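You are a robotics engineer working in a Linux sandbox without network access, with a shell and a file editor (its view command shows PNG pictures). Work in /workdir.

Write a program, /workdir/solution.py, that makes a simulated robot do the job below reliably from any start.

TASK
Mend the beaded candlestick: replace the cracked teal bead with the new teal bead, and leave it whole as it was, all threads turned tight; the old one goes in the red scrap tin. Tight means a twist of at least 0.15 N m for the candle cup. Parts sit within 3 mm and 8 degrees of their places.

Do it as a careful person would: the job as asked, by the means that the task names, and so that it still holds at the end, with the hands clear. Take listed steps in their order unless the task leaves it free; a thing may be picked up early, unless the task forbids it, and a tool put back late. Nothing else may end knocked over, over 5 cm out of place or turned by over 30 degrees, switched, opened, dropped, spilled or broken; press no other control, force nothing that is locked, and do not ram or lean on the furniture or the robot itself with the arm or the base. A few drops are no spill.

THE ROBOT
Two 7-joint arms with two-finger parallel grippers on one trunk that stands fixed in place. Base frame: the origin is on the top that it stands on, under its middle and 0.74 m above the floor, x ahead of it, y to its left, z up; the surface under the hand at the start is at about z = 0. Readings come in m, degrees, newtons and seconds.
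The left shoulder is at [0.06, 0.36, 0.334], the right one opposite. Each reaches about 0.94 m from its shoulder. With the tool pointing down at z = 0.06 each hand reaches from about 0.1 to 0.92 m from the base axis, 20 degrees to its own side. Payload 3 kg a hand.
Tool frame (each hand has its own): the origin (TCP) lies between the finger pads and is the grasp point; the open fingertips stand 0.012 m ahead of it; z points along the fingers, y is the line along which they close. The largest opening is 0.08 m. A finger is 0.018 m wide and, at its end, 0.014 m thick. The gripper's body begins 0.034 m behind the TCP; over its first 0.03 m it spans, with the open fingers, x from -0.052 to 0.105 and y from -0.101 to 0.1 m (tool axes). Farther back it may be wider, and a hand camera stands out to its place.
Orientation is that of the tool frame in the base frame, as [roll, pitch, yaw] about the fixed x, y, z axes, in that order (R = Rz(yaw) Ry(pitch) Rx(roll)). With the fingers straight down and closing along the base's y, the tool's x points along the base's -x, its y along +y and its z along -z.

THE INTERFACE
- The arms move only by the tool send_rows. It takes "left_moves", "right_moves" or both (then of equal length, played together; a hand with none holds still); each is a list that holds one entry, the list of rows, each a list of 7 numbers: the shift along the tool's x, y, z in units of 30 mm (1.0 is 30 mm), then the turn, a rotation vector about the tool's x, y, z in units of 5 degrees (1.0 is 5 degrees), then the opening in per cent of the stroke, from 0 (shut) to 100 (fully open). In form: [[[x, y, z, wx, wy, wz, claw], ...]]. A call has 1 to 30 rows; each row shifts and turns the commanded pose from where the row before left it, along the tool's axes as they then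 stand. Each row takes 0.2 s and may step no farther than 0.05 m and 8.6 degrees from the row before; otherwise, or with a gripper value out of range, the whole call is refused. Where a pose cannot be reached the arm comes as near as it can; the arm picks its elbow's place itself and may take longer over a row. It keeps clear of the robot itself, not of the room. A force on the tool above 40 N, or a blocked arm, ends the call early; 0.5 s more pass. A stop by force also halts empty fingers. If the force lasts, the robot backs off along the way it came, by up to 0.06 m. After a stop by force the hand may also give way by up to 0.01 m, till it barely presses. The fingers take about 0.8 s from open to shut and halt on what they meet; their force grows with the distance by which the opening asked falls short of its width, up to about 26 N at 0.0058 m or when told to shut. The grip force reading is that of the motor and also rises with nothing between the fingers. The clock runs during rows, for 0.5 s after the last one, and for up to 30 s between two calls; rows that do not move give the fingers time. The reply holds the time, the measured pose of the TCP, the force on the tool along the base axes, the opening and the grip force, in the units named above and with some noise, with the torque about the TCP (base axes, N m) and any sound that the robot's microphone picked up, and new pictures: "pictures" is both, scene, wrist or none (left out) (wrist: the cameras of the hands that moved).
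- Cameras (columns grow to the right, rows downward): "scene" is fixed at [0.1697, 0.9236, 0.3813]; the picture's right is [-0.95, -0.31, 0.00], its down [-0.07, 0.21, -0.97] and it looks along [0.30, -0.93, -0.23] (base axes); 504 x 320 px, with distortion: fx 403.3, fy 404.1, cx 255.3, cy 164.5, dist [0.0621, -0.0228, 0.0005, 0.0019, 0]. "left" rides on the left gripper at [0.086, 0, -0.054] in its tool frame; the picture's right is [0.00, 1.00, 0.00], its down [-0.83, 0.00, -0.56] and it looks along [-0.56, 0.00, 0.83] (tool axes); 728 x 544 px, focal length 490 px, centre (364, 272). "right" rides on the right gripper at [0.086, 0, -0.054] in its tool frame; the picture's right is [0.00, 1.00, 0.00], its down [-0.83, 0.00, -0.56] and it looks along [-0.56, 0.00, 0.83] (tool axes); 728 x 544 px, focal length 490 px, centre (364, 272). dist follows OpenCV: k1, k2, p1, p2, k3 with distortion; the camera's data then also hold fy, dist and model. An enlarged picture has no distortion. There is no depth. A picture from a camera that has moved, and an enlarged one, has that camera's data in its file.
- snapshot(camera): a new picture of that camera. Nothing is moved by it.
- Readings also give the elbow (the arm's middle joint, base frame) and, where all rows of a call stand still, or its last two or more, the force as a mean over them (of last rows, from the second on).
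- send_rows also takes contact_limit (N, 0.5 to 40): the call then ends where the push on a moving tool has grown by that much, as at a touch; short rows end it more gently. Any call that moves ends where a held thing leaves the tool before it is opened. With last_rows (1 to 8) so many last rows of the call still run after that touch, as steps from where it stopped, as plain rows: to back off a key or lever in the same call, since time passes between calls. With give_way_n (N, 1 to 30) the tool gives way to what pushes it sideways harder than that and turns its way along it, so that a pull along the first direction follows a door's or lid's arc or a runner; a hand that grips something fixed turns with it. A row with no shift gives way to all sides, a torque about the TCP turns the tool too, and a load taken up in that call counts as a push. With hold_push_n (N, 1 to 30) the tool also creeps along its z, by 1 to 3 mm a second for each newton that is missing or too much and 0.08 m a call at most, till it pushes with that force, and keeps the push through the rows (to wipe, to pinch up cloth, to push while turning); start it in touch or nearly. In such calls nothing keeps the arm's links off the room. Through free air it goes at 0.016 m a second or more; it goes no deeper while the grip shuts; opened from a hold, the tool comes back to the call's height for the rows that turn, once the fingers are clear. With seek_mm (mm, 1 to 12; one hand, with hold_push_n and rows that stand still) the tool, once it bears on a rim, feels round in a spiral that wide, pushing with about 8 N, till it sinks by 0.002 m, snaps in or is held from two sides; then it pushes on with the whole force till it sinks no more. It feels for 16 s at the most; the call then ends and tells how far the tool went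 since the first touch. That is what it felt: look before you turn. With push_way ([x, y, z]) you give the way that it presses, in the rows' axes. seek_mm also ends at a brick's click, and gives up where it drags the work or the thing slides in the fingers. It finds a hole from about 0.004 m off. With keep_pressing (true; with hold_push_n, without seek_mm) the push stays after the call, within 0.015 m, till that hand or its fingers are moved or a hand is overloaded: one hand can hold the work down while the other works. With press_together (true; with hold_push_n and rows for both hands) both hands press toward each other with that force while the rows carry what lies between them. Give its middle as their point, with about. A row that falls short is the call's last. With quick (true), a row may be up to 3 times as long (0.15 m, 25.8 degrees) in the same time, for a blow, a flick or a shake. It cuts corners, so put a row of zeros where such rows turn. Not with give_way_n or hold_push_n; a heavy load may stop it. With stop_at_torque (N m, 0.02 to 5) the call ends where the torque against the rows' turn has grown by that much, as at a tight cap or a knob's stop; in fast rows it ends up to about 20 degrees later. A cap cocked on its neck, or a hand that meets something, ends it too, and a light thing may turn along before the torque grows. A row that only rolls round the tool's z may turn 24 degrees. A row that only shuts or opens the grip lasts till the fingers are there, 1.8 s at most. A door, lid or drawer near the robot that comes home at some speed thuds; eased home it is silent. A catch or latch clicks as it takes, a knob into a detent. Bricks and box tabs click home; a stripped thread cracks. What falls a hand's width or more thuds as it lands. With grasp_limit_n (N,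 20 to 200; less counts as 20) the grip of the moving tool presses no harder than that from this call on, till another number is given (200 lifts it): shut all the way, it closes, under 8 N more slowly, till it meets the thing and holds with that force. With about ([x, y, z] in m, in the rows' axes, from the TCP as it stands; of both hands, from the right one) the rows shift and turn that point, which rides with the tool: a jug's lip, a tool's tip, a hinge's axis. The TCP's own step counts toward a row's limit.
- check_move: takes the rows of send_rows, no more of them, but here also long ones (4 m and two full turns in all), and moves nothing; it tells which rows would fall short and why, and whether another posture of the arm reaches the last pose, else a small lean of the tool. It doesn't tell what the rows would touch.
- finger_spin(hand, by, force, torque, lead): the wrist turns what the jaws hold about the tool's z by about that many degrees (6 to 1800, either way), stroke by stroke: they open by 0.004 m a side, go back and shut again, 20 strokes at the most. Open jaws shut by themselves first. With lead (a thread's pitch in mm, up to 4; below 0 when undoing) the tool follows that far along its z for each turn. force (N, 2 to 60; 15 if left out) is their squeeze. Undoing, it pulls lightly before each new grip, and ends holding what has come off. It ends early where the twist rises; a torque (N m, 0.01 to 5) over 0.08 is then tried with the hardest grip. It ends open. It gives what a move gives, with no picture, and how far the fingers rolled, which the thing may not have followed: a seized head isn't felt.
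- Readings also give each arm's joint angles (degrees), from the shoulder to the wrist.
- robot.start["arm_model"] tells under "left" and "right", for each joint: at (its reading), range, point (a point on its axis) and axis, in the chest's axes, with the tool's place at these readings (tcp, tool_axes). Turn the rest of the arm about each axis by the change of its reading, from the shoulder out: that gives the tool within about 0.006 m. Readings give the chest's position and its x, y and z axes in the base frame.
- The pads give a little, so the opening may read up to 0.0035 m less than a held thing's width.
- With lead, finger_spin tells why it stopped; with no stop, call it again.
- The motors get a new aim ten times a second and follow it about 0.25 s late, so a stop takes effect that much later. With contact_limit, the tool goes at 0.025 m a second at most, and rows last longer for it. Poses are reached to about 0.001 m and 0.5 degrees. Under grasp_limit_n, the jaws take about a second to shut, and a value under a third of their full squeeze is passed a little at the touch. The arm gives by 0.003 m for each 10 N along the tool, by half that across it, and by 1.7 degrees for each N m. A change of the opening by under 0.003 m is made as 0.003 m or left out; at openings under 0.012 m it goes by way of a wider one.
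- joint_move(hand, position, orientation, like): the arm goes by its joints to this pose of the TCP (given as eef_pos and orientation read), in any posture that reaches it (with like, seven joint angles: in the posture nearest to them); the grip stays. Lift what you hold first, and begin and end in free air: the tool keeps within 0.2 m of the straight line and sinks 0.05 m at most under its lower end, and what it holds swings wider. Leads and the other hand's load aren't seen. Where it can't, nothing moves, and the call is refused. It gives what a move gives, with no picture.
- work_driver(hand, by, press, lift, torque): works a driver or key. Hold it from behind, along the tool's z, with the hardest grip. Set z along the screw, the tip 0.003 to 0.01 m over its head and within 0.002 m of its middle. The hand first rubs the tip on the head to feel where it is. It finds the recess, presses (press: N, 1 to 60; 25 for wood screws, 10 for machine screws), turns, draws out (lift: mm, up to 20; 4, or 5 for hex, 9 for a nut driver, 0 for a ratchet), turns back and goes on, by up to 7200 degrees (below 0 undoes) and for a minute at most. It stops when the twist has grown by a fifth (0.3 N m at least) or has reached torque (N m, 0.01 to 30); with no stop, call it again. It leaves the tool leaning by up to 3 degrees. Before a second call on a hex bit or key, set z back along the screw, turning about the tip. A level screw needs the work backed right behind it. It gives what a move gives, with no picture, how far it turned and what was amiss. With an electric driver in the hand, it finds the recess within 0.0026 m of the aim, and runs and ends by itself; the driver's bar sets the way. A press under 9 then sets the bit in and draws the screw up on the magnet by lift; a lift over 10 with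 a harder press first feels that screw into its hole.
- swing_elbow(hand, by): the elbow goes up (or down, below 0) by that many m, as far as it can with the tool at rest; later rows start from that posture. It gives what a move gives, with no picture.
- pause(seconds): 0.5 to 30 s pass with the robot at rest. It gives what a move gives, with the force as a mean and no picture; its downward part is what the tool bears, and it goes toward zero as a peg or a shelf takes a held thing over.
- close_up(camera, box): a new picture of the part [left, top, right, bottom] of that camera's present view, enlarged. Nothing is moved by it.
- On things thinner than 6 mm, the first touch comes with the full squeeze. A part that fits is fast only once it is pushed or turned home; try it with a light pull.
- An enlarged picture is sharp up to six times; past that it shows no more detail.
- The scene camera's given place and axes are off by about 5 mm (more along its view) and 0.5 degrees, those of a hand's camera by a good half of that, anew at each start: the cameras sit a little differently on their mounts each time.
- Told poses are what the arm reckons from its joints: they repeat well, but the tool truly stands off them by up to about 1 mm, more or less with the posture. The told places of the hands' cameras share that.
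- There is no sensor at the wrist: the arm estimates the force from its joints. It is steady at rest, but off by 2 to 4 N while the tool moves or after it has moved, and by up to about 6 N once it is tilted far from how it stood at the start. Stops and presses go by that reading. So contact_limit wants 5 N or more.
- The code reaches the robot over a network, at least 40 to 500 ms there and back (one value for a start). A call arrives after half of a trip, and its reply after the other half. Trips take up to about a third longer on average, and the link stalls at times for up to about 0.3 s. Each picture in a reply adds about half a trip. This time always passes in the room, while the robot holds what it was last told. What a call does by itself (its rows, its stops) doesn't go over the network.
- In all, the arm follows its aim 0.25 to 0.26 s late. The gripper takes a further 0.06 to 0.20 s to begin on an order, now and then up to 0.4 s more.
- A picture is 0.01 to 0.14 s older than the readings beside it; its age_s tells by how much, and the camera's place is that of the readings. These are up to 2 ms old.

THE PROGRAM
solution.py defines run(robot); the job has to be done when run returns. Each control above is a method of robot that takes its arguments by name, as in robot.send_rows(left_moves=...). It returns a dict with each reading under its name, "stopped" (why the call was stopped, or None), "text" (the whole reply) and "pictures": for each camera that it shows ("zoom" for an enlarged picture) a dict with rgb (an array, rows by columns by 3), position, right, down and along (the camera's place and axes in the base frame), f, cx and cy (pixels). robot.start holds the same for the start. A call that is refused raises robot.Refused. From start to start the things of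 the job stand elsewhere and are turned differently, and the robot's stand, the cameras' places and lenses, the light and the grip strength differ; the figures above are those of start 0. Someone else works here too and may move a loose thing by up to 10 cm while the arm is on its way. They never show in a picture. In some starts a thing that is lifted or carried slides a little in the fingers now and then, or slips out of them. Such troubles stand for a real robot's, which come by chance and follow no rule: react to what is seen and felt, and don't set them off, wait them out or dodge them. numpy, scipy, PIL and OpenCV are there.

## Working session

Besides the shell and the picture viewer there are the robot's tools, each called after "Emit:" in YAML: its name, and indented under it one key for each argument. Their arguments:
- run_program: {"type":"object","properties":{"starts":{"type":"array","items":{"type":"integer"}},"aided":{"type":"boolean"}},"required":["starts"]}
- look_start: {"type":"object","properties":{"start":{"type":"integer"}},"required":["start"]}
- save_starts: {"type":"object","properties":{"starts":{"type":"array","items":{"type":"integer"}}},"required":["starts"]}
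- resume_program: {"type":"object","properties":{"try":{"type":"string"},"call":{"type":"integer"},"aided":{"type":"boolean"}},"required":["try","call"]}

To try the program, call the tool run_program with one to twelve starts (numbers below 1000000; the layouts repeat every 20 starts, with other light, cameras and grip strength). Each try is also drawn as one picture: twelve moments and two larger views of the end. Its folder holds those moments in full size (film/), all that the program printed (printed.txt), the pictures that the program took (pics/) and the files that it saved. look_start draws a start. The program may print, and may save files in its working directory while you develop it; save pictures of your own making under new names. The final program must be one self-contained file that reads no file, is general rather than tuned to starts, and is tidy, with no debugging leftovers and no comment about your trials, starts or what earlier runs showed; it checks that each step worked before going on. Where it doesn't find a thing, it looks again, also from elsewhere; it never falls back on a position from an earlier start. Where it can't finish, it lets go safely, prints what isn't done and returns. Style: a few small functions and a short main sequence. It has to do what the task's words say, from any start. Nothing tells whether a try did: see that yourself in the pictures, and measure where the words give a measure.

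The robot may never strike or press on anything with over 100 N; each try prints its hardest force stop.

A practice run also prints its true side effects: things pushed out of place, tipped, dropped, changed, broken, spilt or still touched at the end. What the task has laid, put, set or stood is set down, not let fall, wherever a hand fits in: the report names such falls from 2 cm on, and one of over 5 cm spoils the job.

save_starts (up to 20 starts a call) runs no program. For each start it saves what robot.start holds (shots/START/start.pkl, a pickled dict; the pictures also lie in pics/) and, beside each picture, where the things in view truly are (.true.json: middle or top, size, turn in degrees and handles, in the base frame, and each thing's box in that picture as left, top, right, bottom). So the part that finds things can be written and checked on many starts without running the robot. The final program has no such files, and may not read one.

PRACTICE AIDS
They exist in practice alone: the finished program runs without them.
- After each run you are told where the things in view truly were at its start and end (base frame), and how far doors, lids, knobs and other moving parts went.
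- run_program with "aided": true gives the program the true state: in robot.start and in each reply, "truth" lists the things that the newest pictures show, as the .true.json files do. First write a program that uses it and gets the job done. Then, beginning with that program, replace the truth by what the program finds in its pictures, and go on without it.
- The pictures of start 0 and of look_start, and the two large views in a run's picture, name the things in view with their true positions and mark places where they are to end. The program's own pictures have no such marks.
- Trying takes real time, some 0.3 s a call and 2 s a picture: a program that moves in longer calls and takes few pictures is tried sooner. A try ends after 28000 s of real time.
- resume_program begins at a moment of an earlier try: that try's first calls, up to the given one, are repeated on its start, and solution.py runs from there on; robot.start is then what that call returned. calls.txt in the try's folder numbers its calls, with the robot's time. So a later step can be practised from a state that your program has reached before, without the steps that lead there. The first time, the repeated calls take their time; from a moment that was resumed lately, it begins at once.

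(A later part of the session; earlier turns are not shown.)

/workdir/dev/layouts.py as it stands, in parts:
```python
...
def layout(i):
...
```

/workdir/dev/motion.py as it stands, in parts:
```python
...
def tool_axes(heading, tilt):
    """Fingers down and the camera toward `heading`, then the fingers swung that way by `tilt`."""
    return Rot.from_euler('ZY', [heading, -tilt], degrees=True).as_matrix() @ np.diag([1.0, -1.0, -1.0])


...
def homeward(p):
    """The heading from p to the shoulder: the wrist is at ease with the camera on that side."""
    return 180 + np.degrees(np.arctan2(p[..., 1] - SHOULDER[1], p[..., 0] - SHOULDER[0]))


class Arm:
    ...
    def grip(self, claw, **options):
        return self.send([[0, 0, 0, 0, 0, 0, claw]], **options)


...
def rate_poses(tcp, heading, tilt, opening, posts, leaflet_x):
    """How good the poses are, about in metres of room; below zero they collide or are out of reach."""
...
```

```bash
cd /workdir; ls; ls dev runs; cat dev/motion.py
```

```text
dev
pics
runs
shots
solution.py
start0
dev:
base.py
e1.py
e2.py
e3.py
e4.py
e5.py
e6.py
e7.py
e8.py
e9.py
kin.py
layouts.py
motion.py
plantest.py
reach.py

runs:
002_start1
003_start0
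004_start0
005_start0
006_start0
007_start0
008_start0
009_start0
010_start0
from dataclasses import dataclass

import cv2
import numpy as np
from scipy.spatial.transform import Rotation as Rot

UP = np.array([0.0, 0.0, 1.0])
MAT_Z = 0.012           # top of the repair board
ROD_TOP = 0.175
TRAVEL_Z = 0.245        # the TCP clears the candlestick here, whatever it holds
SHOULDER = np.array([0.06, -0.36, 0.334])


@dataclass(frozen=True)
class Part:
    name: str
    colour: str
    radius: float
    height: float
    seat: float         # height of its underside on the rod
    tilt: float         # lean of the hand that lets the rod pass the palm
    rise: float         # TCP over its underside


CUP = Part('candle cup', 'brass', 0.0145, 0.038, 0.164, 0, 0.028)
PAN = Part('drip pan', 'brass', 0.029, 0.011, 0.156, 0, 0.0135)
ORANGE = Part('large orange bead', 'orange', 0.017, 0.028, 0.128, 0, 0.0175)
SPACER = Part('brass spacer', 'brass', 0.013, 0.010, 0.118, 48, 0.0157)
OLD = Part('cracked teal bead', 'teal', 0.024, 0.036, 0.082, 53, 0.0213)
NEW = Part('new teal bead', 'teal', 0.024, 0.036, 0.082, 53, 0.0213)


class Trouble(Exception):
    pass


def tool_axes(heading, tilt):
    """Fingers down and the camera toward `heading`, then the fingers swung that way by `tilt`."""
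    return Rot.from_euler('ZY', [heading, -tilt], degrees=True).as_matrix() @ np.diag([1.0, -1.0, -1.0])


def flat(heading):
    return np.array([np.cos(np.radians(heading)), np.sin(np.radians(heading)), 0.0])


def homeward(p):
    """The heading from p to the shoulder: the wrist is at ease with the camera on that side."""
    return 180 + np.degrees(np.arctan2(p[..., 1] - SHOULDER[1], p[..., 0] - SHOULDER[0]))


class Arm:
    def __init__(self, robot, name):
        self.robot, self.name = robot, name
        self.note(robot.start)
        self.aim, self.aim_axes = self.pos, self.axes
        self.heading = np.degrees(np.arctan2(self.axes[1, 0], self.axes[0, 0])) % 360
        self.tilt = 0.0
        self.claw = 100.0

    def note(self, reply):
        self.reply = reply
        self.pos = np.array(reply[self.name + '_eef_pos'])
        self.axes = Rot.from_euler('xyz', reply[self.name + '_orientation'], degrees=True).as_matrix()
        self.opening = reply[self.name + '_opening']
        self.force = np.array(reply[self.name + '_force'])
        self.twist = reply[self.name + '_wrist_torque'][2]

    def send(self, rows, **options):
        """Plays the rows; tells why they were cut short, if so."""
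        for i in range(0, len(rows), 30):
            batch = np.array(rows[i:i + 30], float)
            self.note(self.robot.send_rows(**{self.name + '_moves': [batch.tolist()]}, **options))
            self.claw = batch[-1, 6]
            DBG.moved(self, batch, options)
            if self.reply['stopped']:
                self.aim, self.aim_axes = self.pos, self.axes
                turned = np.degrees(np.arctan2(-self.axes[0, 1], self.axes[1, 1])) + 180
                self.heading += (turned - self.heading + 180) % 360 - 180
                return self.reply['stopped']
            for row in batch:
                self.aim = self.aim + self.aim_axes @ row[:3] * 0.03
                self.aim_axes = self.aim_axes @ Rot.from_rotvec(row[3:6] * 5, degrees=True).as_matrix()
        return None

    def through(self, stops, step=0.045, **options):
        """Moves through stops given as (position, heading, tilt)."""
        rows, pos, axes = [], self.aim, self.aim_axes
        here = np.r_[pos, self.heading, self.tilt]
        for stop in stops:
            there = np.r_[stop[0], stop[1], stop[2]]
            way = there - here
            count = int(max(np.linalg.norm(way[:3]) / step, np.hypot(*way[3:]) / 7.5)) + 1
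            for point in np.linspace(here, there, count + 1)[1:]:
                new_axes = tool_axes(*point[3:])
                turn = Rot.from_matrix(axes.T @ new_axes).as_rotvec(degrees=True)
                rows.append([*(axes.T @ (point[:3] - pos) / 0.03), *(turn / 5), self.claw])
                pos, axes = point[:3], new_axes
            here = there
        self.heading, self.tilt = here[3:]
        return self.send(rows, **options)

    def to(self, pos, **options):
        return self.through([(pos, self.heading, self.tilt)], **options)

    def travel(self, pos, heading, tilt, **options):
        """Up, across and down; the hand stands upright while it turns far."""
        level = max(TRAVEL_Z, min(self.aim[2], pos[2]))
        start = np.r_[self.aim[:2], max(level, self.aim[2])]
        end = np.r_[pos[:2], max(level, pos[2])]
        stops = [(start, self.heading, self.tilt)]
        if abs(heading - self.heading) > 50 and max(tilt, self.tilt) > 35:
            share = self.tilt / (self.tilt + tilt) * 0.6 + 0.2
            stops.append((start + (end - start) * share, self.heading + (heading - self.heading) * share, 10))
        return self.through(stops + [(end, heading, tilt), (pos, heading, tilt)], **options)

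    def grip(self, claw, **options):
        return self.send([[0, 0, 0, 0, 0, 0, claw]], **options)


def unit(v):
    return v / np.linalg.norm(v, axis=-1, keepdims=True)


def arm_spheres(tcp, heading, tilt, opening):
    """Hand, camera, wrist and forearm as spheres (x, y, z, radius) for poses (n, 3), (n,); the last is the wrist's middle."""
    body = [(x, y, z, 0.012) for x in (-0.02, 0.02) for y in np.linspace(-0.092, 0.092, 9) for z in (-0.046, -0.067, -0.088)]
    fingers = [(0, side * (opening / 2 + out), z, radius) for side in (-1, 1)
               for out, z, radius in ((0.005, 0.002, 0.012), (0.012, -0.02, 0.015))]
    rest = [(0.095, 0, -0.065, 0.025), (0.06, 0, -0.08, 0.015), (0.045, 0.045, -0.125, 0.03), (0.045, -0.045, -0.125, 0.03),
            (0, 0, -0.13, 0.05), (0, 0, -0.25, 0.055), (0, 0, -0.207, 0.06)]
    local = np.array(body + fingers + rest)
    axes = Rot.from_euler('z', np.reshape(heading, (-1, 1)), degrees=True).as_matrix() @ tool_axes(0, tilt)
    centres = tcp[:, None] + local[:, :3] @ axes.transpose(0, 2, 1)
    wrist, along = centres[:, -1], axes[:, :, 2]
    to_elbow = unit(0.55 * (SHOULDER - wrist) + 0.22 * UP)
    joint = wrist + 0.088 * unit(to_elbow - along * np.sum(to_elbow * along, 1, keepdims=True))
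    centres = np.concatenate([np.stack([joint, joint + 0.08 * to_elbow], 1), centres], 1)
    radii = np.broadcast_to(np.r_[0.06, 0.075, local[:, 3]], centres.shape[:2])
    return np.dstack([centres, radii])


def gap(spheres, posts):
    """The least room between spheres (..., n, 4) and upright cylinders (x, y, radius, top)."""
    room = np.full(spheres.shape[:-2], np.inf)
    for x, y, radius, top in posts:
        beside = np.hypot(spheres[..., 0] - x, spheres[..., 1] - y) - radius - spheres[..., 3]
        above = spheres[..., 2] - spheres[..., 3] - top
        room = np.minimum(room, np.maximum(beside, 2 * above).min(-1))
    return room


ROBOT_POSTS = [(0.06, 0.36, 0.11, 0.7), (0.06, -0.36, 0.11, 0.7), (0.0, 0.0, 0.04, 1.0), (0.02, 0.0, 0.07, 0.12)]


def rate_poses(tcp, heading, tilt, opening, posts, leaflet_x):
    """How good the poses are, about in metres of room; below zero they collide or are out of reach."""
    spheres = arm_spheres(tcp, heading, tilt, opening)
    to_leaflet = 0.89 * (leaflet_x + 0.5 * spheres[..., 2] - spheres[..., 0]) - spheres[..., 3]
    room = np.minimum(gap(spheres, posts + ROBOT_POSTS), to_leaflet.min(-1))
    wrist = spheres[:, -1, :3] - SHOULDER
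    spans = np.linalg.norm([wrist, wrist + np.outer(TRAVEL_Z - tcp[:, 2], UP)], axis=2)
    reach = np.minimum(0.785 - spans.max(0), spans.min(0) - 0.35)
    strain = ((heading - homeward(tcp) - 15) / 120) ** 2
    return np.minimum(np.minimum(room, 0.025), reach / 2) + 0.05 * np.minimum(room, 0.06) - 0.002 * strain


def open_width(part):
    return min(2 * part.radius + 0.02, 0.08)


class Bench:
    """What is known about where things stand."""

    def __init__(self):
        self.stick = self.tin = self.tin_yaw = self.board = self.board_yaw = self.leaflet_x = None
        self.loose = {}
        self.stack = [OLD, SPACER, ORANGE, PAN, CUP]

    def posts(self, without=()):
        posts = [(*at[:2], part.radius, at[2] + part.height) for part, at in self.loose.items() if part not in without]
        if 'stick' not in without:
            shape = [(0.046, 0.028), (0.022, 0.082), (0.005, ROD_TOP)] + [(p.radius, p.seat + p.height) for p in self.stack]
            posts += [(*self.stick[:2], *entry) for entry in shape]
        if 'tin' not in without:
            posts.append((*self.tin[:2], 0.068, 0.04))
        return posts

    def best_headings(self, part, points, tilt, posts, near=None):
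        """The best heading of the hand for the part at each point, and its rating."""
        swings = np.arange(-135, 136, 15) if tilt > 30 else np.arange(-90, 181, 15)
        headings = homeward(points)[:, None] + swings
        rating = rate_poses(np.repeat(points + UP * part.rise, len(swings), 0), headings.ravel(), tilt,
                            open_width(part), posts, self.leaflet_x).reshape(headings.shape)
        best = np.arange(len(points)), np.argmax(rating - (0 if near is None else 0.00002 * np.abs(headings - near)), 1)
        return headings[best], rating[best]

    def heading_for(self, part, point, tilt, without=(), near=None):
        headings, ratings = self.best_headings(part, point[None], tilt, self.posts([part, *without]), near)
        return headings[0], ratings[0]

    def spot_for(self, part, tilts, following=()):
        """A free spot on the mat for grips with these leans; it leaves room for the parts that follow."""
        posts, hands = self.posts([part, *following]), []
        along, across = (g.ravel() for g in np.meshgrid(np.arange(-0.255, 0.256, 0.015), np.arange(-0.09, 0.091, 0.015)))
        grid = self.board + np.outer(along, flat(self.board_yaw)) + np.outer(across, flat(self.board_yaw + 90))
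        for item in [*following, part]:
            room = gap(np.c_[grid, np.full(len(grid), item.radius)][:, None], posts) - 0.008
            room = np.minimum(room, np.minimum(0.125 - np.abs(across), 0.285 - np.abs(along)) - item.radius)
            for hand in hands:
                room = np.minimum(room, [gap(hand, [(*s[:2], item.radius, MAT_Z + item.height)]) - 0.005 for s in grid])
            spots, rating = grid[room > 0], room[room > 0] + 0.005
            for tilt in tilts if item == part else (0, item.tilt):
                headings, best = self.best_headings(item, spots, tilt, posts)
                rating = np.minimum(rating, best)
            k = np.argmax(rating - 0.01 * np.linalg.norm(spots - self.stick, axis=1))
            posts.append((*spots[k][:2], item.radius, MAT_Z + item.height))
            hands.append(arm_spheres(spots[k][None] + UP * item.rise, headings[k], tilt, open_width(item))[0])
        return spots[k], rating[k]
```

```bash
cd /workdir; cat dev/base.py; cat dev/plantest.py; cat dev/layouts.py; cat dev/e9.py
```

```text
import pickle
import numpy as np
from scipy.spatial.transform import Rotation as Rot

def tool_axes(heading, tilt=0.0):
    """Camera on the side `heading` (deg); fingers swung toward that side by tilt."""
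    return Rot.from_euler('ZY', [heading, -tilt], degrees=True).as_matrix() @ np.diag([1., -1., -1.])

LOG = []
class Arm:
    def __init__(s, robot, name):
        s.robot, s.name = robot, name
        s.note(robot.start)
        s.cp, s.cR = s.p, s.R
        s.claw = 0.0 if robot.start[name + '_finger_force'] > 5 else s.opening / 0.0008
        s.claw = min(s.claw, 100)
    def note(s, r):
        n = s.name
        s.r = r
        s.p = np.array(r[n + '_eef_pos'])
        s.R = Rot.from_euler('xyz', r[n + '_orientation'], degrees=True).as_matrix()
        s.q = np.array(r[n + '_joint angles'])
        s.opening = r[n + '_opening']
        s.force = np.array(r.get(n + '_mean force', r[n + '_force']))
        s.torque = np.array(r[n + '_wrist_torque'])
        return r
    def show(s, tag=''):
        r = s.r; n = s.name
        f = lambda v, k=1: '[' + ' '.join(('%.' + str(k) + 'f') % x for x in v) + ']'
        extra = ' / '.join(l for l in r['text'].split('\n') if not l.startswith(('left_', 'right_', 'chest', 'time_s', 'right joints', 'left joints')))
        print(tag, n[0], 't=%.1f' % r['time_s'], f(s.p * 1000), 'e', f((s.p - s.cp) * 1000), f(np.degrees(Rot.from_matrix(s.R @ s.cR.T).as_rotvec())), 'F', f(s.force), 'T', f(s.torque, 2), 'op', s.opening, r[n + '_finger_force'], 'q', f(s.q, 0), extra)
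    def rows_to(s, p, R, step=0.03, turn=7.0, n=None):
        dp = np.array(p) - s.cp
        w = Rot.from_matrix(s.cR.T @ R).as_rotvec()
        if n is None:
            n = max(1, int(np.ceil(np.linalg.norm(dp) / step)), int(np.ceil(np.degrees(np.linalg.norm(w)) / turn)))
        rows = []
        for i in range(n):
            Ri = s.cR @ Rot.from_rotvec(w * i / n).as_matrix()
            rows.append([*(Ri.T @ dp / n / 0.03), *(np.degrees(w) / n / 5), s.claw])
        return rows
    def send(s, rows, **kw):
        for i in range(0, len(rows), 30):
            part = [[float(v) for v in row] for row in rows[i:i + 30]]
            r = s.note(s.robot.send_rows(**{s.name + '_moves': [part]}, **kw))
            for row in part:
                s.cp = s.cp + s.cR @ np.array(row[:3]) * 0.03
                s.cR = s.cR @ Rot.from_rotvec(np.radians(row[3:6]) * 5).as_matrix()
            s.claw = part[-1][6]
            if r['stopped'] or 'hold_push_n' in kw or 'give_way_n' in kw:
                s.cp, s.cR = s.p, s.R
            if r['stopped']:
                break
        return r
    def go(s, p, R=None, step=0.03, turn=7.0, **kw):
        return s.send(s.rows_to(p, s.cR if R is None else R, step, turn), **kw)
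    def jump(s, p, R, like=None):
        kw = {} if like is None else {'like': [float(v) for v in like]}
        s.cp, s.cR = np.array(p, float), R
        return s.note(s.robot.joint_move(hand=s.name, position=[float(v) for v in p], orientation=[float(v) for v in Rot.from_matrix(R).as_euler('xyz', degrees=True)], **kw))
    def grip(s, claw, **kw):
        return s.send([[0, 0, 0, 0, 0, 0, claw]], **kw)
    def snap(s, tag='', cam=None):
        r = s.robot.snapshot(camera=cam or s.name)
        pic = r['pictures'][cam or s.name]
        LOG.append(dict(tag=tag, pic=pic, p=s.p.copy(), R=s.R.copy(), truth=r.get('truth')))
        return r

def roll(deg, dz, claw, per=24.0):
    n = int(np.ceil(abs(deg) / per - 1e-9))
    return [[0, 0, dz / n / 0.03, 0, 0, deg / n / 5, claw]] * n
def still(claw, n=1):
    return [[0, 0, 0, 0, 0, 0, claw]] * n

def save_log():
    pickle.dump(LOG, open('log.pkl', 'wb'))

def tr(r, *names):
    t = r.get('truth') or []
    print('      ~', ' | '.join('%s %s y%d t%s' % (x['name'].split()[-2][:4] + x['name'].split()[-1][:3], [int(round(v * 1000)) for v in x['centre']], x['yaw'], x.get('tilt')) for x in t if 'centre' in x and any(n in x['name'] for n in names)))
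from motion import *
from layouts import layout
import time
for i in range(20):
    L = layout(i); B = Bench(); t0 = time.time()
    P = lambda v: np.r_[v, MAT_Z]
    B.stick, B.tin, B.board, B.board_yaw, B.leaflet_x = P(L['stick']), P(L['tin']), P(L['board']), L['board_yaw'], L['leaflet']
    B.loose[NEW] = P(L['bead'])
    out = []
    order = [CUP, PAN, ORANGE, SPACER, OLD]
    for k, p in enumerate(order):
        tcp = np.r_[B.stick[:2], p.seat]
        h, r = B.heading_for(p, tcp, p.tilt, ['stick']); B.stack.pop()
        s, r2 = B.spot_for(p, {p.tilt, 0} if p == OLD else [p.tilt], [o for o in B.stack if o.tilt > p.tilt]); h2, r2 = B.heading_for(p, s, p.tilt)
        B.loose[p] = s
        out.append('%s %d/%d>%d/%d' % (p.name.split()[-2][:3], h - homeward(tcp), r * 1000, h2 - homeward(s), r2 * 1000))
    h, r = B.heading_for(OLD, B.loose[OLD], 0); out.append('old %d' % (r * 1000)); del B.loose[OLD]
    out.append('new ' + str({t: int(1000 * B.heading_for(NEW, B.loose[NEW], t)[1]) for t in (53, 0, 25, -15)}))
    s, r2 = B.spot_for(NEW, (0, 53)); out.append('stage %d' % (r2 * 1000)); del B.loose[NEW]; B.stack.append(NEW)
    for p in order[3::-1]:
        h, r = B.heading_for(p, B.loose[p], p.tilt); out.append('%d' % (r * 1000)); del B.loose[p]; B.stack.append(p)
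    print(i, ' '.join(out), '%.1fs' % (time.time() - t0))
import json, numpy as np
BOARD = {}
def layout(i):
    T = {}
    for c in ['scene', 'left', 'right']:
        for t in json.load(open(f'/workdir/shots/{i}/pics/000_{c}.true.json'))['things']:
            T[t['name']] = t
    tin = T.get('red scrap tin') or T.get('scrap tin') or dict(top=[0.35, -0.05], yaw=-91)
    bead = T['new teal bead']
    y = np.radians(bead['yaw'])
    # the board from the bead's place on it
    ex, ey = np.array([np.cos(y), np.sin(y)]), np.array([-np.sin(y), np.cos(y)])
    b = np.array(bead['centre'][:2]) + 0.170 * ex + 0.02 * ey
    return dict(stick=T['candlestick foot']['centre'][:2], tin=(tin.get('centre') or tin['top'])[:2], tin_yaw=tin['yaw'], bead=bead['centre'][:2], board=b, board_yaw=bead['yaw'], leaflet=T['candlestick leaflet']['centre'][0] - 0.105, true_board=T.get('repair board', {}).get('centre'))
G = dict(cup=(0, 0, .028, 50), pan=(0, 0, .013, 95), orange=(0, 0, .018, 62), spacer=(48, .003, .0157, 55), teal=(53, .0014, .0213, 85))
ZB = dict(cup=.164, pan=.156, orange=.128, spacer=.118, teal=.082)
def at(part, xy, z, h):
    t, a, b, _ = G[part]
    return np.array([xy[0] - a * np.cos(np.radians(h)), xy[1] - a * np.sin(np.radians(h)), z + b]), tool_axes(h, t)
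def run(robot):
    R, L = Arm(robot, 'right'), Arm(robot, 'left')
    c = (0.336, 0.146)
    spots = dict(cup=(0.25, 0.03), pan=(0.25, -0.06), orange=(0.40, 0.25), spacer=(0.26, 0.25), teal=(0.30, 0.04))
    spots = dict(cup=(0.40, 0.38), pan=(0.24, -0.08), orange=(0.25, 0.38), spacer=(0.24, 0.25), teal=(0.25, 0.04))
    spots['cup'] = (0.41, 0.30)
    H = dict(cup=260, pan=240, orange=240, spacer=150, teal=150)
    def over(p, Rm):
        R.go([*R.cp[:2], 0.25], step=0.04); R.go([*p[:2], 0.25], Rm, step=0.04, turn=8.4)
    def put(part, xy, z, h):
        p, Rm = at(part, xy, z, h); over(p, Rm)
        R.go(p + [0, 0, 0.008]); R.show('above ' + part)
        r = R.go(p - [0, 0, 0.004], step=0.002, contact_limit=5); R.show('put ' + part); tr(r, part)
        r = R.grip(G[part][3]); R.snap('put ' + part); tr(r, part)
    def pick(part, xy, z, h):
        p, Rm = at(part, xy, z, h); over(p, Rm); R.grip(G[part][3]); R.snap('over ' + part)
        R.go([*p[:2], 0.2]); R.snap('over2 ' + part)
        r = R.go(p, step=0.005, contact_limit=6); R.show('at ' + part)
        r = R.grip(0); R.show('grip ' + part); tr(r, part, 'foot'); R.snap('grip ' + part)
        r = R.go([*p[:2], 0.19 + G[part][2]], step=0.008); R.show('lift ' + part); tr(r, part, 'foot'); R.snap('lift ' + part)
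    put('cup', spots['cup'], 0.012 + 0.002, H['cup'])
    for part in ('pan', 'orange', 'spacer', 'teal'):
        pick(part, c, ZB[part], H[part])
        put(part, spots[part], 0.012, H[part] + (-60 if part == 'spacer' else 0) * 0)
    R.go([*R.cp[:2], 0.25], step=0.04)
    save_log()
```

View /workdir/start0/pics/000_scene.png

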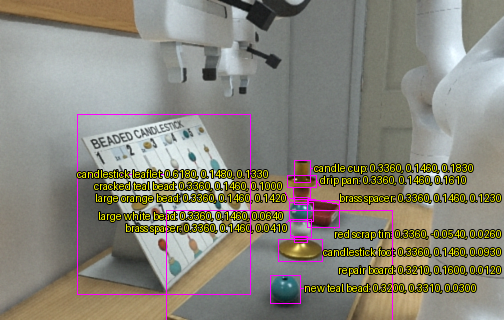

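```bash
cd /workdir; ls runs/006_start0 runs/006_start0/pics | head -40; python3 -c "
import json
for t in json.load(open('shots/0/pics/000_scene.true.json'))['things']: print(t)
"; cat dev/e8.py; cat dev/e6.py
```

```text
runs/006_start0:
calls.txt
film
film.png
log.pkl
pics
printed.txt
solution.py

runs/006_start0/pics:
023_right.json
023_right.png
023_scene.json
023_scene.png
{'name': 'candlestick foot', 'centre': [0.336, 0.146, 0.093], 'size': [0.09, 0.09, 0.163], 'yaw': -118.0, 'tilt': 0, 'foot_top_z': [0.012, 0.175], 'box': [278, 239, 322, 261]}
{'name': 'brass spacer', 'centre': [0.336, 0.146, 0.041], 'size': [0.026, 0.026, 0.01], 'yaw': -118.0, 'tilt': 0, 'foot_top_z': [0.036, 0.046], 'box': [294, 236, 307, 242]}
{'name': 'large white bead', 'centre': [0.336, 0.146, 0.064], 'size': [0.042, 0.042, 0.036], 'yaw': -118.0, 'tilt': 0, 'foot_top_z': [0.046, 0.082], 'box': [290, 219, 311, 237]}
{'name': 'new teal bead', 'centre': [0.32, 0.331, 0.03], 'size': [0.048, 0.048, 0.036], 'yaw': -97.0, 'tilt': 0, 'foot_top_z': [0.012, 0.048], 'box': [270, 275, 300, 303]}
{'name': 'brass spacer', 'centre': [0.336, 0.146, 0.123], 'size': [0.026, 0.026, 0.01], 'yaw': -118.0, 'tilt': 0, 'foot_top_z': [0.118, 0.128], 'box': [294, 197, 308, 204]}
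{'name': 'large orange bead', 'centre': [0.336, 0.146, 0.142], 'size': [0.034, 0.034, 0.028], 'yaw': -118.0, 'tilt': 0, 'foot_top_z': [0.128, 0.156], 'box': [293, 187, 310, 199]}
{'name': 'drip pan', 'centre': [0.336, 0.146, 0.161], 'size': [0.058, 0.058, 0.011], 'yaw': -118.0, 'tilt': 0, 'foot_top_z': [0.156, 0.167], 'box': [287, 175, 316, 187]}
{'name': 'candle cup', 'centre': [0.336, 0.146, 0.183], 'size': [0.029, 0.029, 0.038], 'yaw': -118.0, 'tilt': 0, 'foot_top_z': [0.164, 0.202], 'box': [294, 160, 310, 182]}
{'name': 'cracked teal bead', 'centre': [0.336, 0.146, 0.1], 'size': [0.048, 0.048, 0.036], 'yaw': -118.0, 'tilt': 0, 'foot_top_z': [0.082, 0.118], 'box': [289, 202, 313, 221]}
{'name': 'candlestick leaflet', 'centre': [0.618, 0.148, 0.133], 'size': [0.42, 0.193, 0.265], 'yaw': -91.0, 'tilt': 0, 'foot_top_z': [0.0, 0.265], 'box': [77, 114, 250, 294]}
{'name': 'red scrap tin', 'centre': [0.336, -0.054, 0.026], 'size': [0.11, 0.09, 0.028], 'yaw': -97.0, 'tilt': 0, 'foot_top_z': [0.012, 0.04], 'box': [307, 200, 339, 227]}
{'name': 'repair board', 'centre': [0.321, 0.16, 0.012], 'size': [0.58, 0.26, 0.024], 'yaw': -97.0, 'tilt': 0, 'foot_top_z': [0.0, 0.024], 'box': [166, 210, 392, 331]}
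def run(robot):
    R, L = Arm(robot, 'right'), Arm(robot, 'left')
    down = lambda mm, claw=0: [[0, 0, mm / 30, 0, 0, 0, claw]]
    r = R.send(still(48) + down(0, 48) + roll(-240, 0, 48)); R.show('open')
    R.go([0.3365, 0.1465, 0.193]); R.show('z')
    r = R.send(roll(12, 0, 48)); R.show('open+')
    r = R.send(still(0) + down(4) + down(4)); R.show('shut'); tr(r, 'foot', 'cup')
    for i in range(12):
        r = R.send(roll(20, 0, 0, 5)); R.show('more'); tr(r, 'foot', 'cup')
        r = R.note(robot.pause(seconds=0.5)); print('      then', R.torque[2], R.force[2])
    r = R.send(roll(-10, 0, 0, 5)); R.show('back'); tr(r, 'foot', 'cup')
    for i in range(5):
        r = R.send(roll(-20, 0, 0, 5)); R.show('back'); tr(r, 'foot', 'cup')
    save_log()
def run(robot):
    R, L = Arm(robot, 'right'), Arm(robot, 'left')
    R.cR = tool_axes(np.degrees(np.arctan2(R.R[1, 0], R.R[0, 0])), 0)
    R.cR = R.R
    r = R.send(roll(-120, 0, 0)); R.show('wound')
    r = R.go([0.336, 0.146, 0.1925], step=0.005); R.show('down'); tr(r, 'foot', 'cup')
    down = lambda mm, claw=0: [[0, 0, mm / 30, 0, 0, 0, claw]]
    for i in range(13):
        r = R.send(down(3.5) + roll(240, 0, 0), stop_at_torque=0.15); R.show('do%d' % i); tr(r, 'foot', 'cup')
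        if r['stopped']: break
        r = R.send(down(-2.7) + still(48) + roll(-240, 0, 48) + down(-0.8, 48) + still(0))
    r = R.send(still(0, 3)); R.show('rest'); tr(r, 'foot', 'cup')
    r = R.send(down(4) + still(0, 3)); R.show('push'); tr(r, 'foot', 'cup')
    for i in range(10):
        r = R.send(roll(3, 0, 0, 1.5) + still(0, 2)); R.show('more'); tr(r, 'foot', 'cup')
    save_log()
```

```bash
cd /workdir/dev; cat > t1.py <<'EOF'
from motion import *
from layouts import layout
import pickle
for i in range(20):
    L = layout(i)
    s = pickle.load(open(f'/workdir/shots/{i}/start.pkl','rb'))
    sw = np.arange(-94, 195, 24)
    tcp = np.tile(np.r_[L['stick'], 0.192], (len(sw), 1))
    r = rate_poses(tcp, homeward(tcp) + sw, 0, 0.04, [], L['board'][0] + 0.155)
    print(i, np.round(L['stick'], 2), (r * 1000).astype(int), np.round(s['left_eef_pos'], 2), np.round(s['right_eef_pos'], 2), np.round(s['pictures']['scene']['position'], 2), s['right_orientation'])
EOF
python3 t1.py
```

```text
0 [0.34 0.15] [26 26 27 27 27 27 27 27 27 26 25 24 23] [0.42 0.42 0.38] [ 0.53 -0.    0.33] [0.17 0.92 0.38] [-180.0, 0.0, -179.9]
1 [ 0.32 -0.02] [26 26 27 27 27 27 27 27 27 26 25 24 23] [0.61 0.19 0.42] [ 0.51 -0.32  0.41] [ 0.06 -0.85  0.42] [180.0, 0.0, -180.0]
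2 [0.27 0.12] [26 26 27 27 27 27 27 27 27 26 25 24 23] [0.49 0.46 0.34] [ 0.55 -0.04  0.43] [ 0.17 -0.65  0.55] [180.0, 0.0, 180.0]
3 [0.29 0.11] [26 26 27 27 27 27 27 27 27 26 25 24 23] [0.42 0.37 0.36] [ 0.57 -0.11  0.4 ] [0.11 0.92 0.45] [-180.0, 0.1, 180.0]
4 [0.4  0.24] [26 26 27 27 27 27 27 27 27 26 25 24 23] [0.47 0.48 0.34] [0.48 0.07 0.38] [-0.23 -0.33  0.4 ] [-180.0, 0.0, -180.0]
5 [0.26 0.12] [26 26 27 27 27 27 27 27 27 26 25 24 23] [0.49 0.46 0.32] [ 0.48 -0.04  0.38] [-0.17  1.19  0.66] [-180.0, 0.0, 180.0]
6 [0.27 0.23] [17 25 26 26 26 27 27 27 27 26 24 23 22] [0.42 0.44 0.39] [0.48 0.08 0.38] [-0.24 -0.39  0.52] [-180.0, 0.0, 180.0]
7 [0.39 0.17] [26 26 27 27 27 27 27 27 27 26 25 24 23] [0.47 0.38 0.36] [ 0.55 -0.09  0.34] [-0.29  0.97  0.66] [-180.0, 0.0, 179.9]
8 [0.33 0.18] [26 26 27 27 27 27 27 27 27 26 25 24 23] [0.37 0.52 0.43] [0.55 0.08 0.35] [-0.06  0.91  0.55] [179.9, 0.1, -180.0]
9 [0.28 0.18] [26 26 27 27 27 27 27 27 27 26 25 24 23] [0.37 0.43 0.42] [0.48 0.03 0.37] [-0.17  1.2   0.65] [-180.0, 0.1, -179.9]
10 [0.35 0.24] [26 26 27 27 27 27 27 27 27 26 25 24 23] [0.41 0.5  0.41] [0.56 0.05 0.32] [-0.28 -0.28  0.4 ] [180.0, 0.0, -180.0]
11 [0.32 0.11] [26 26 27 27 27 27 27 27 27 26 25 24 23] [0.57 0.37 0.4 ] [ 0.53 -0.12  0.33] [0.09 0.73 0.75] [-180.0, 0.0, -179.9]
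12 [ 0.22 -0.01] [20 21 22 22 22 22 22 22 21 21 20 19 18] [0.53 0.22 0.41] [ 0.5  -0.14  0.41] [-0.1   0.02  0.89] [179.9, 0.0, 179.9]
13 [0.36 0.13] [26 26 27 27 27 27 27 27 27 26 25 24 23] [0.57 0.37 0.41] [ 0.56 -0.04  0.33] [ 0.14 -0.7   0.55] [-180.0, 0.0, -180.0]
14 [0.16 0.1 ] [18 19 19 20 20 20 20 19 19 18 17 16 15] [0.48 0.47 0.33] [ 0.54 -0.    0.37] [-0.18 -0.39  0.72] [-179.9, -0.1, -179.9]
15 [0.33 0.14] [26 26 27 27 27 27 27 27 27 26 25 24 23] [0.4  0.39 0.38] [ 0.56 -0.06  0.33] [ 0.16 -0.72  0.41] [179.9, 0.0, 179.9]
16 [0.28 0.17] [26 26 27 27 27 27 27 27 27 26 25 24 23] [0.41 0.43 0.37] [ 0.49 -0.01  0.42] [0.1  0.92 0.46] [180.0, 0.0, -180.0]
17 [0.32 0.13] [26 26 27 27 27 27 27 27 27 26 25 24 23] [0.47 0.5  0.41] [ 0.49 -0.    0.38] [-0.16 -0.25  0.83] [-180.0, -0.1, 180.0]
18 [0.29 0.08] [26 26 27 27 27 27 27 27 27 26 25 24 23] [0.49 0.4  0.36] [ 0.47 -0.12  0.39] [ 0.09 -0.58  0.56] [179.9, -0.1, 180.0]
19 [0.28 0.19] [25 26 27 27 27 27 27 27 27 26 25 24 23] [0.44 0.46 0.35] [0.54 0.09 0.41] [-0.03  1.13  0.81] [180.0, 0.0, -180.0]
```

```bash
cd /workdir; python3 - <<'EOF'
import pickle, glob, numpy as np, cv2
ims=[]
for f in sorted(glob.glob('runs/*/log.pkl')):
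    L = pickle.load(open(f,'rb'))
    print(f, [(e['tag']) for e in L])
EOF
ls runs/002_start1/pics runs/003_start0/pics runs/004_start0/pics
```

```text
runs/003_start0/log.pkl ['survey', 'above', 'above2', 'side', 'scene']
runs/004_start0/log.pkl []
runs/005_start0/log.pkl ['spin', 'spin', 'spin', 'spin', 'spin', 'spin', 'spin']
runs/006_start0/log.pkl []
runs/007_start0/log.pkl []
runs/008_start0/log.pkl []
runs/009_start0/log.pkl []
runs/010_start0/log.pkl []
runs/002_start1/pics:
000_left.json
000_left.png
000_right.json
000_right.png
000_scene.json
000_scene.png

runs/003_start0/pics:
000_left.json
000_left.png
000_right.json
000_right.png
000_scene.json
000_scene.png
006_right.json
006_right.png
008_right.json
008_right.png
010_right.json
010_right.png
014_right.json
014_right.png
015_scene.json
015_scene.png
016_zoom.json
016_zoom.png

runs/004_start0/pics:
000_left.json
000_left.png
000_right.json
000_right.png
000_scene.json
000_scene.png
014_scene.json
014_scene.png
018_scene.json
018_scene.png
019_right.json
019_right.png
019_scene.json
019_scene.png
```

```bash
cd /workdir/dev; python3 - <<'EOF'
s = open('motion.py').read()
s = s.replace('''    def grip(self, claw, **options):
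        return self.send([[0, 0, 0, 0, 0, 0, claw]], **options)
''', '''    def grip(self, claw, **options):
        return self.send([[0, 0, 0, 0, 0, 0, claw]], **options)

    def twirl(self, steps, per_row=24.0, **options):
        """Steps of the upright hand, each (metres down, degrees clockwise, claw)."""
        rows = []
        for down, turn, claw in steps:
            count = max(1, int(np.ceil(abs(turn) / per_row)))
            rows += [[0, 0, down / 0.03 / count, 0, 0, turn / 5 / count, claw]] * count
            self.heading -= turn
        return self.send(rows, **options)
''')
s = s.replace('''                self.aim, self.aim_axes = self.pos, self.axes
                turned = np.degrees(np.arctan2(-self.axes[0, 1], self.axes[1, 1])) + 180
                self.heading += (turned - self.heading + 180) % 360 - 180
''', '''                self.aim, self.aim_axes = self.pos, self.axes
                self.heading = self.measured_heading()
''')
s = s.replace('''        self.heading = np.degrees(np.arctan2(self.axes[1, 0], self.axes[0, 0])) % 360
''', '''        self.heading = self.measured_heading()
''')
s = s.replace('''    def send(self, rows''', '''    def measured_heading(self):
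        """The heading, wound as the wrist's last joint tells."""
        about = homeward(self.pos) - self.reply[self.name + '_joint angles'][6]
        return about + (np.degrees(np.arctan2(self.axes[0, 1], -self.axes[1, 1])) - about + 180) % 360 - 180

    def send(self, rows''')
open('motion.py','w').write(s)
EOF
python3 - <<'EOF'
import sys; sys.path.insert(0,'/workdir/dev')
from motion import *
import pickle
for i in range(20):
    s = pickle.load(open(f'/workdir/shots/{i}/start.pkl','rb'))
    class R: start = s
    a = Arm(R, 'right'); b = Arm(R, 'left')
    print(i, round(a.heading), round(homeward(a.pos)), a.reply['right_joint angles'][6], round(b.heading), round(homeward(b.pos)), b.reply['left_joint angles'][6])
A = tool_axes(100, 40); print(np.degrees(np.arctan2(A[0,1], -A[1,1])))
EOF
```

```text
0 180 217 37.3 180 245 -8.7
1 180 185 3.2 180 225 16.8
2 180 213 33.5 180 243 -13.1
3 180 206 26.1 180 243 -0.5
4 180 226 46.3 180 244 -17.1
5 180 217 36.6 180 243 -13.7
6 180 226 46.8 180 246 -10.0
7 180 209 29.7 180 241 -2.9
8 180 222 43.0 180 251 -25.5
9 180 222 42.5 180 249 -10.2
10 180 219 40.8 180 248 -22.9
11 180 207 26.8 180 235 -0.7
12 180 206 25.0 180 231 14.6
13 180 213 33.1 180 235 -1.0
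14 180 217 37.3 180 243 -14.9
15 180 212 32.1 180 245 -3.5
16 180 220 39.5 180 246 -10.5
17 180 220 40.0 180 244 -18.0
18 180 211 28.8 180 241 -5.1
19 180 224 44.5 180 245 -14.7
100.0
```

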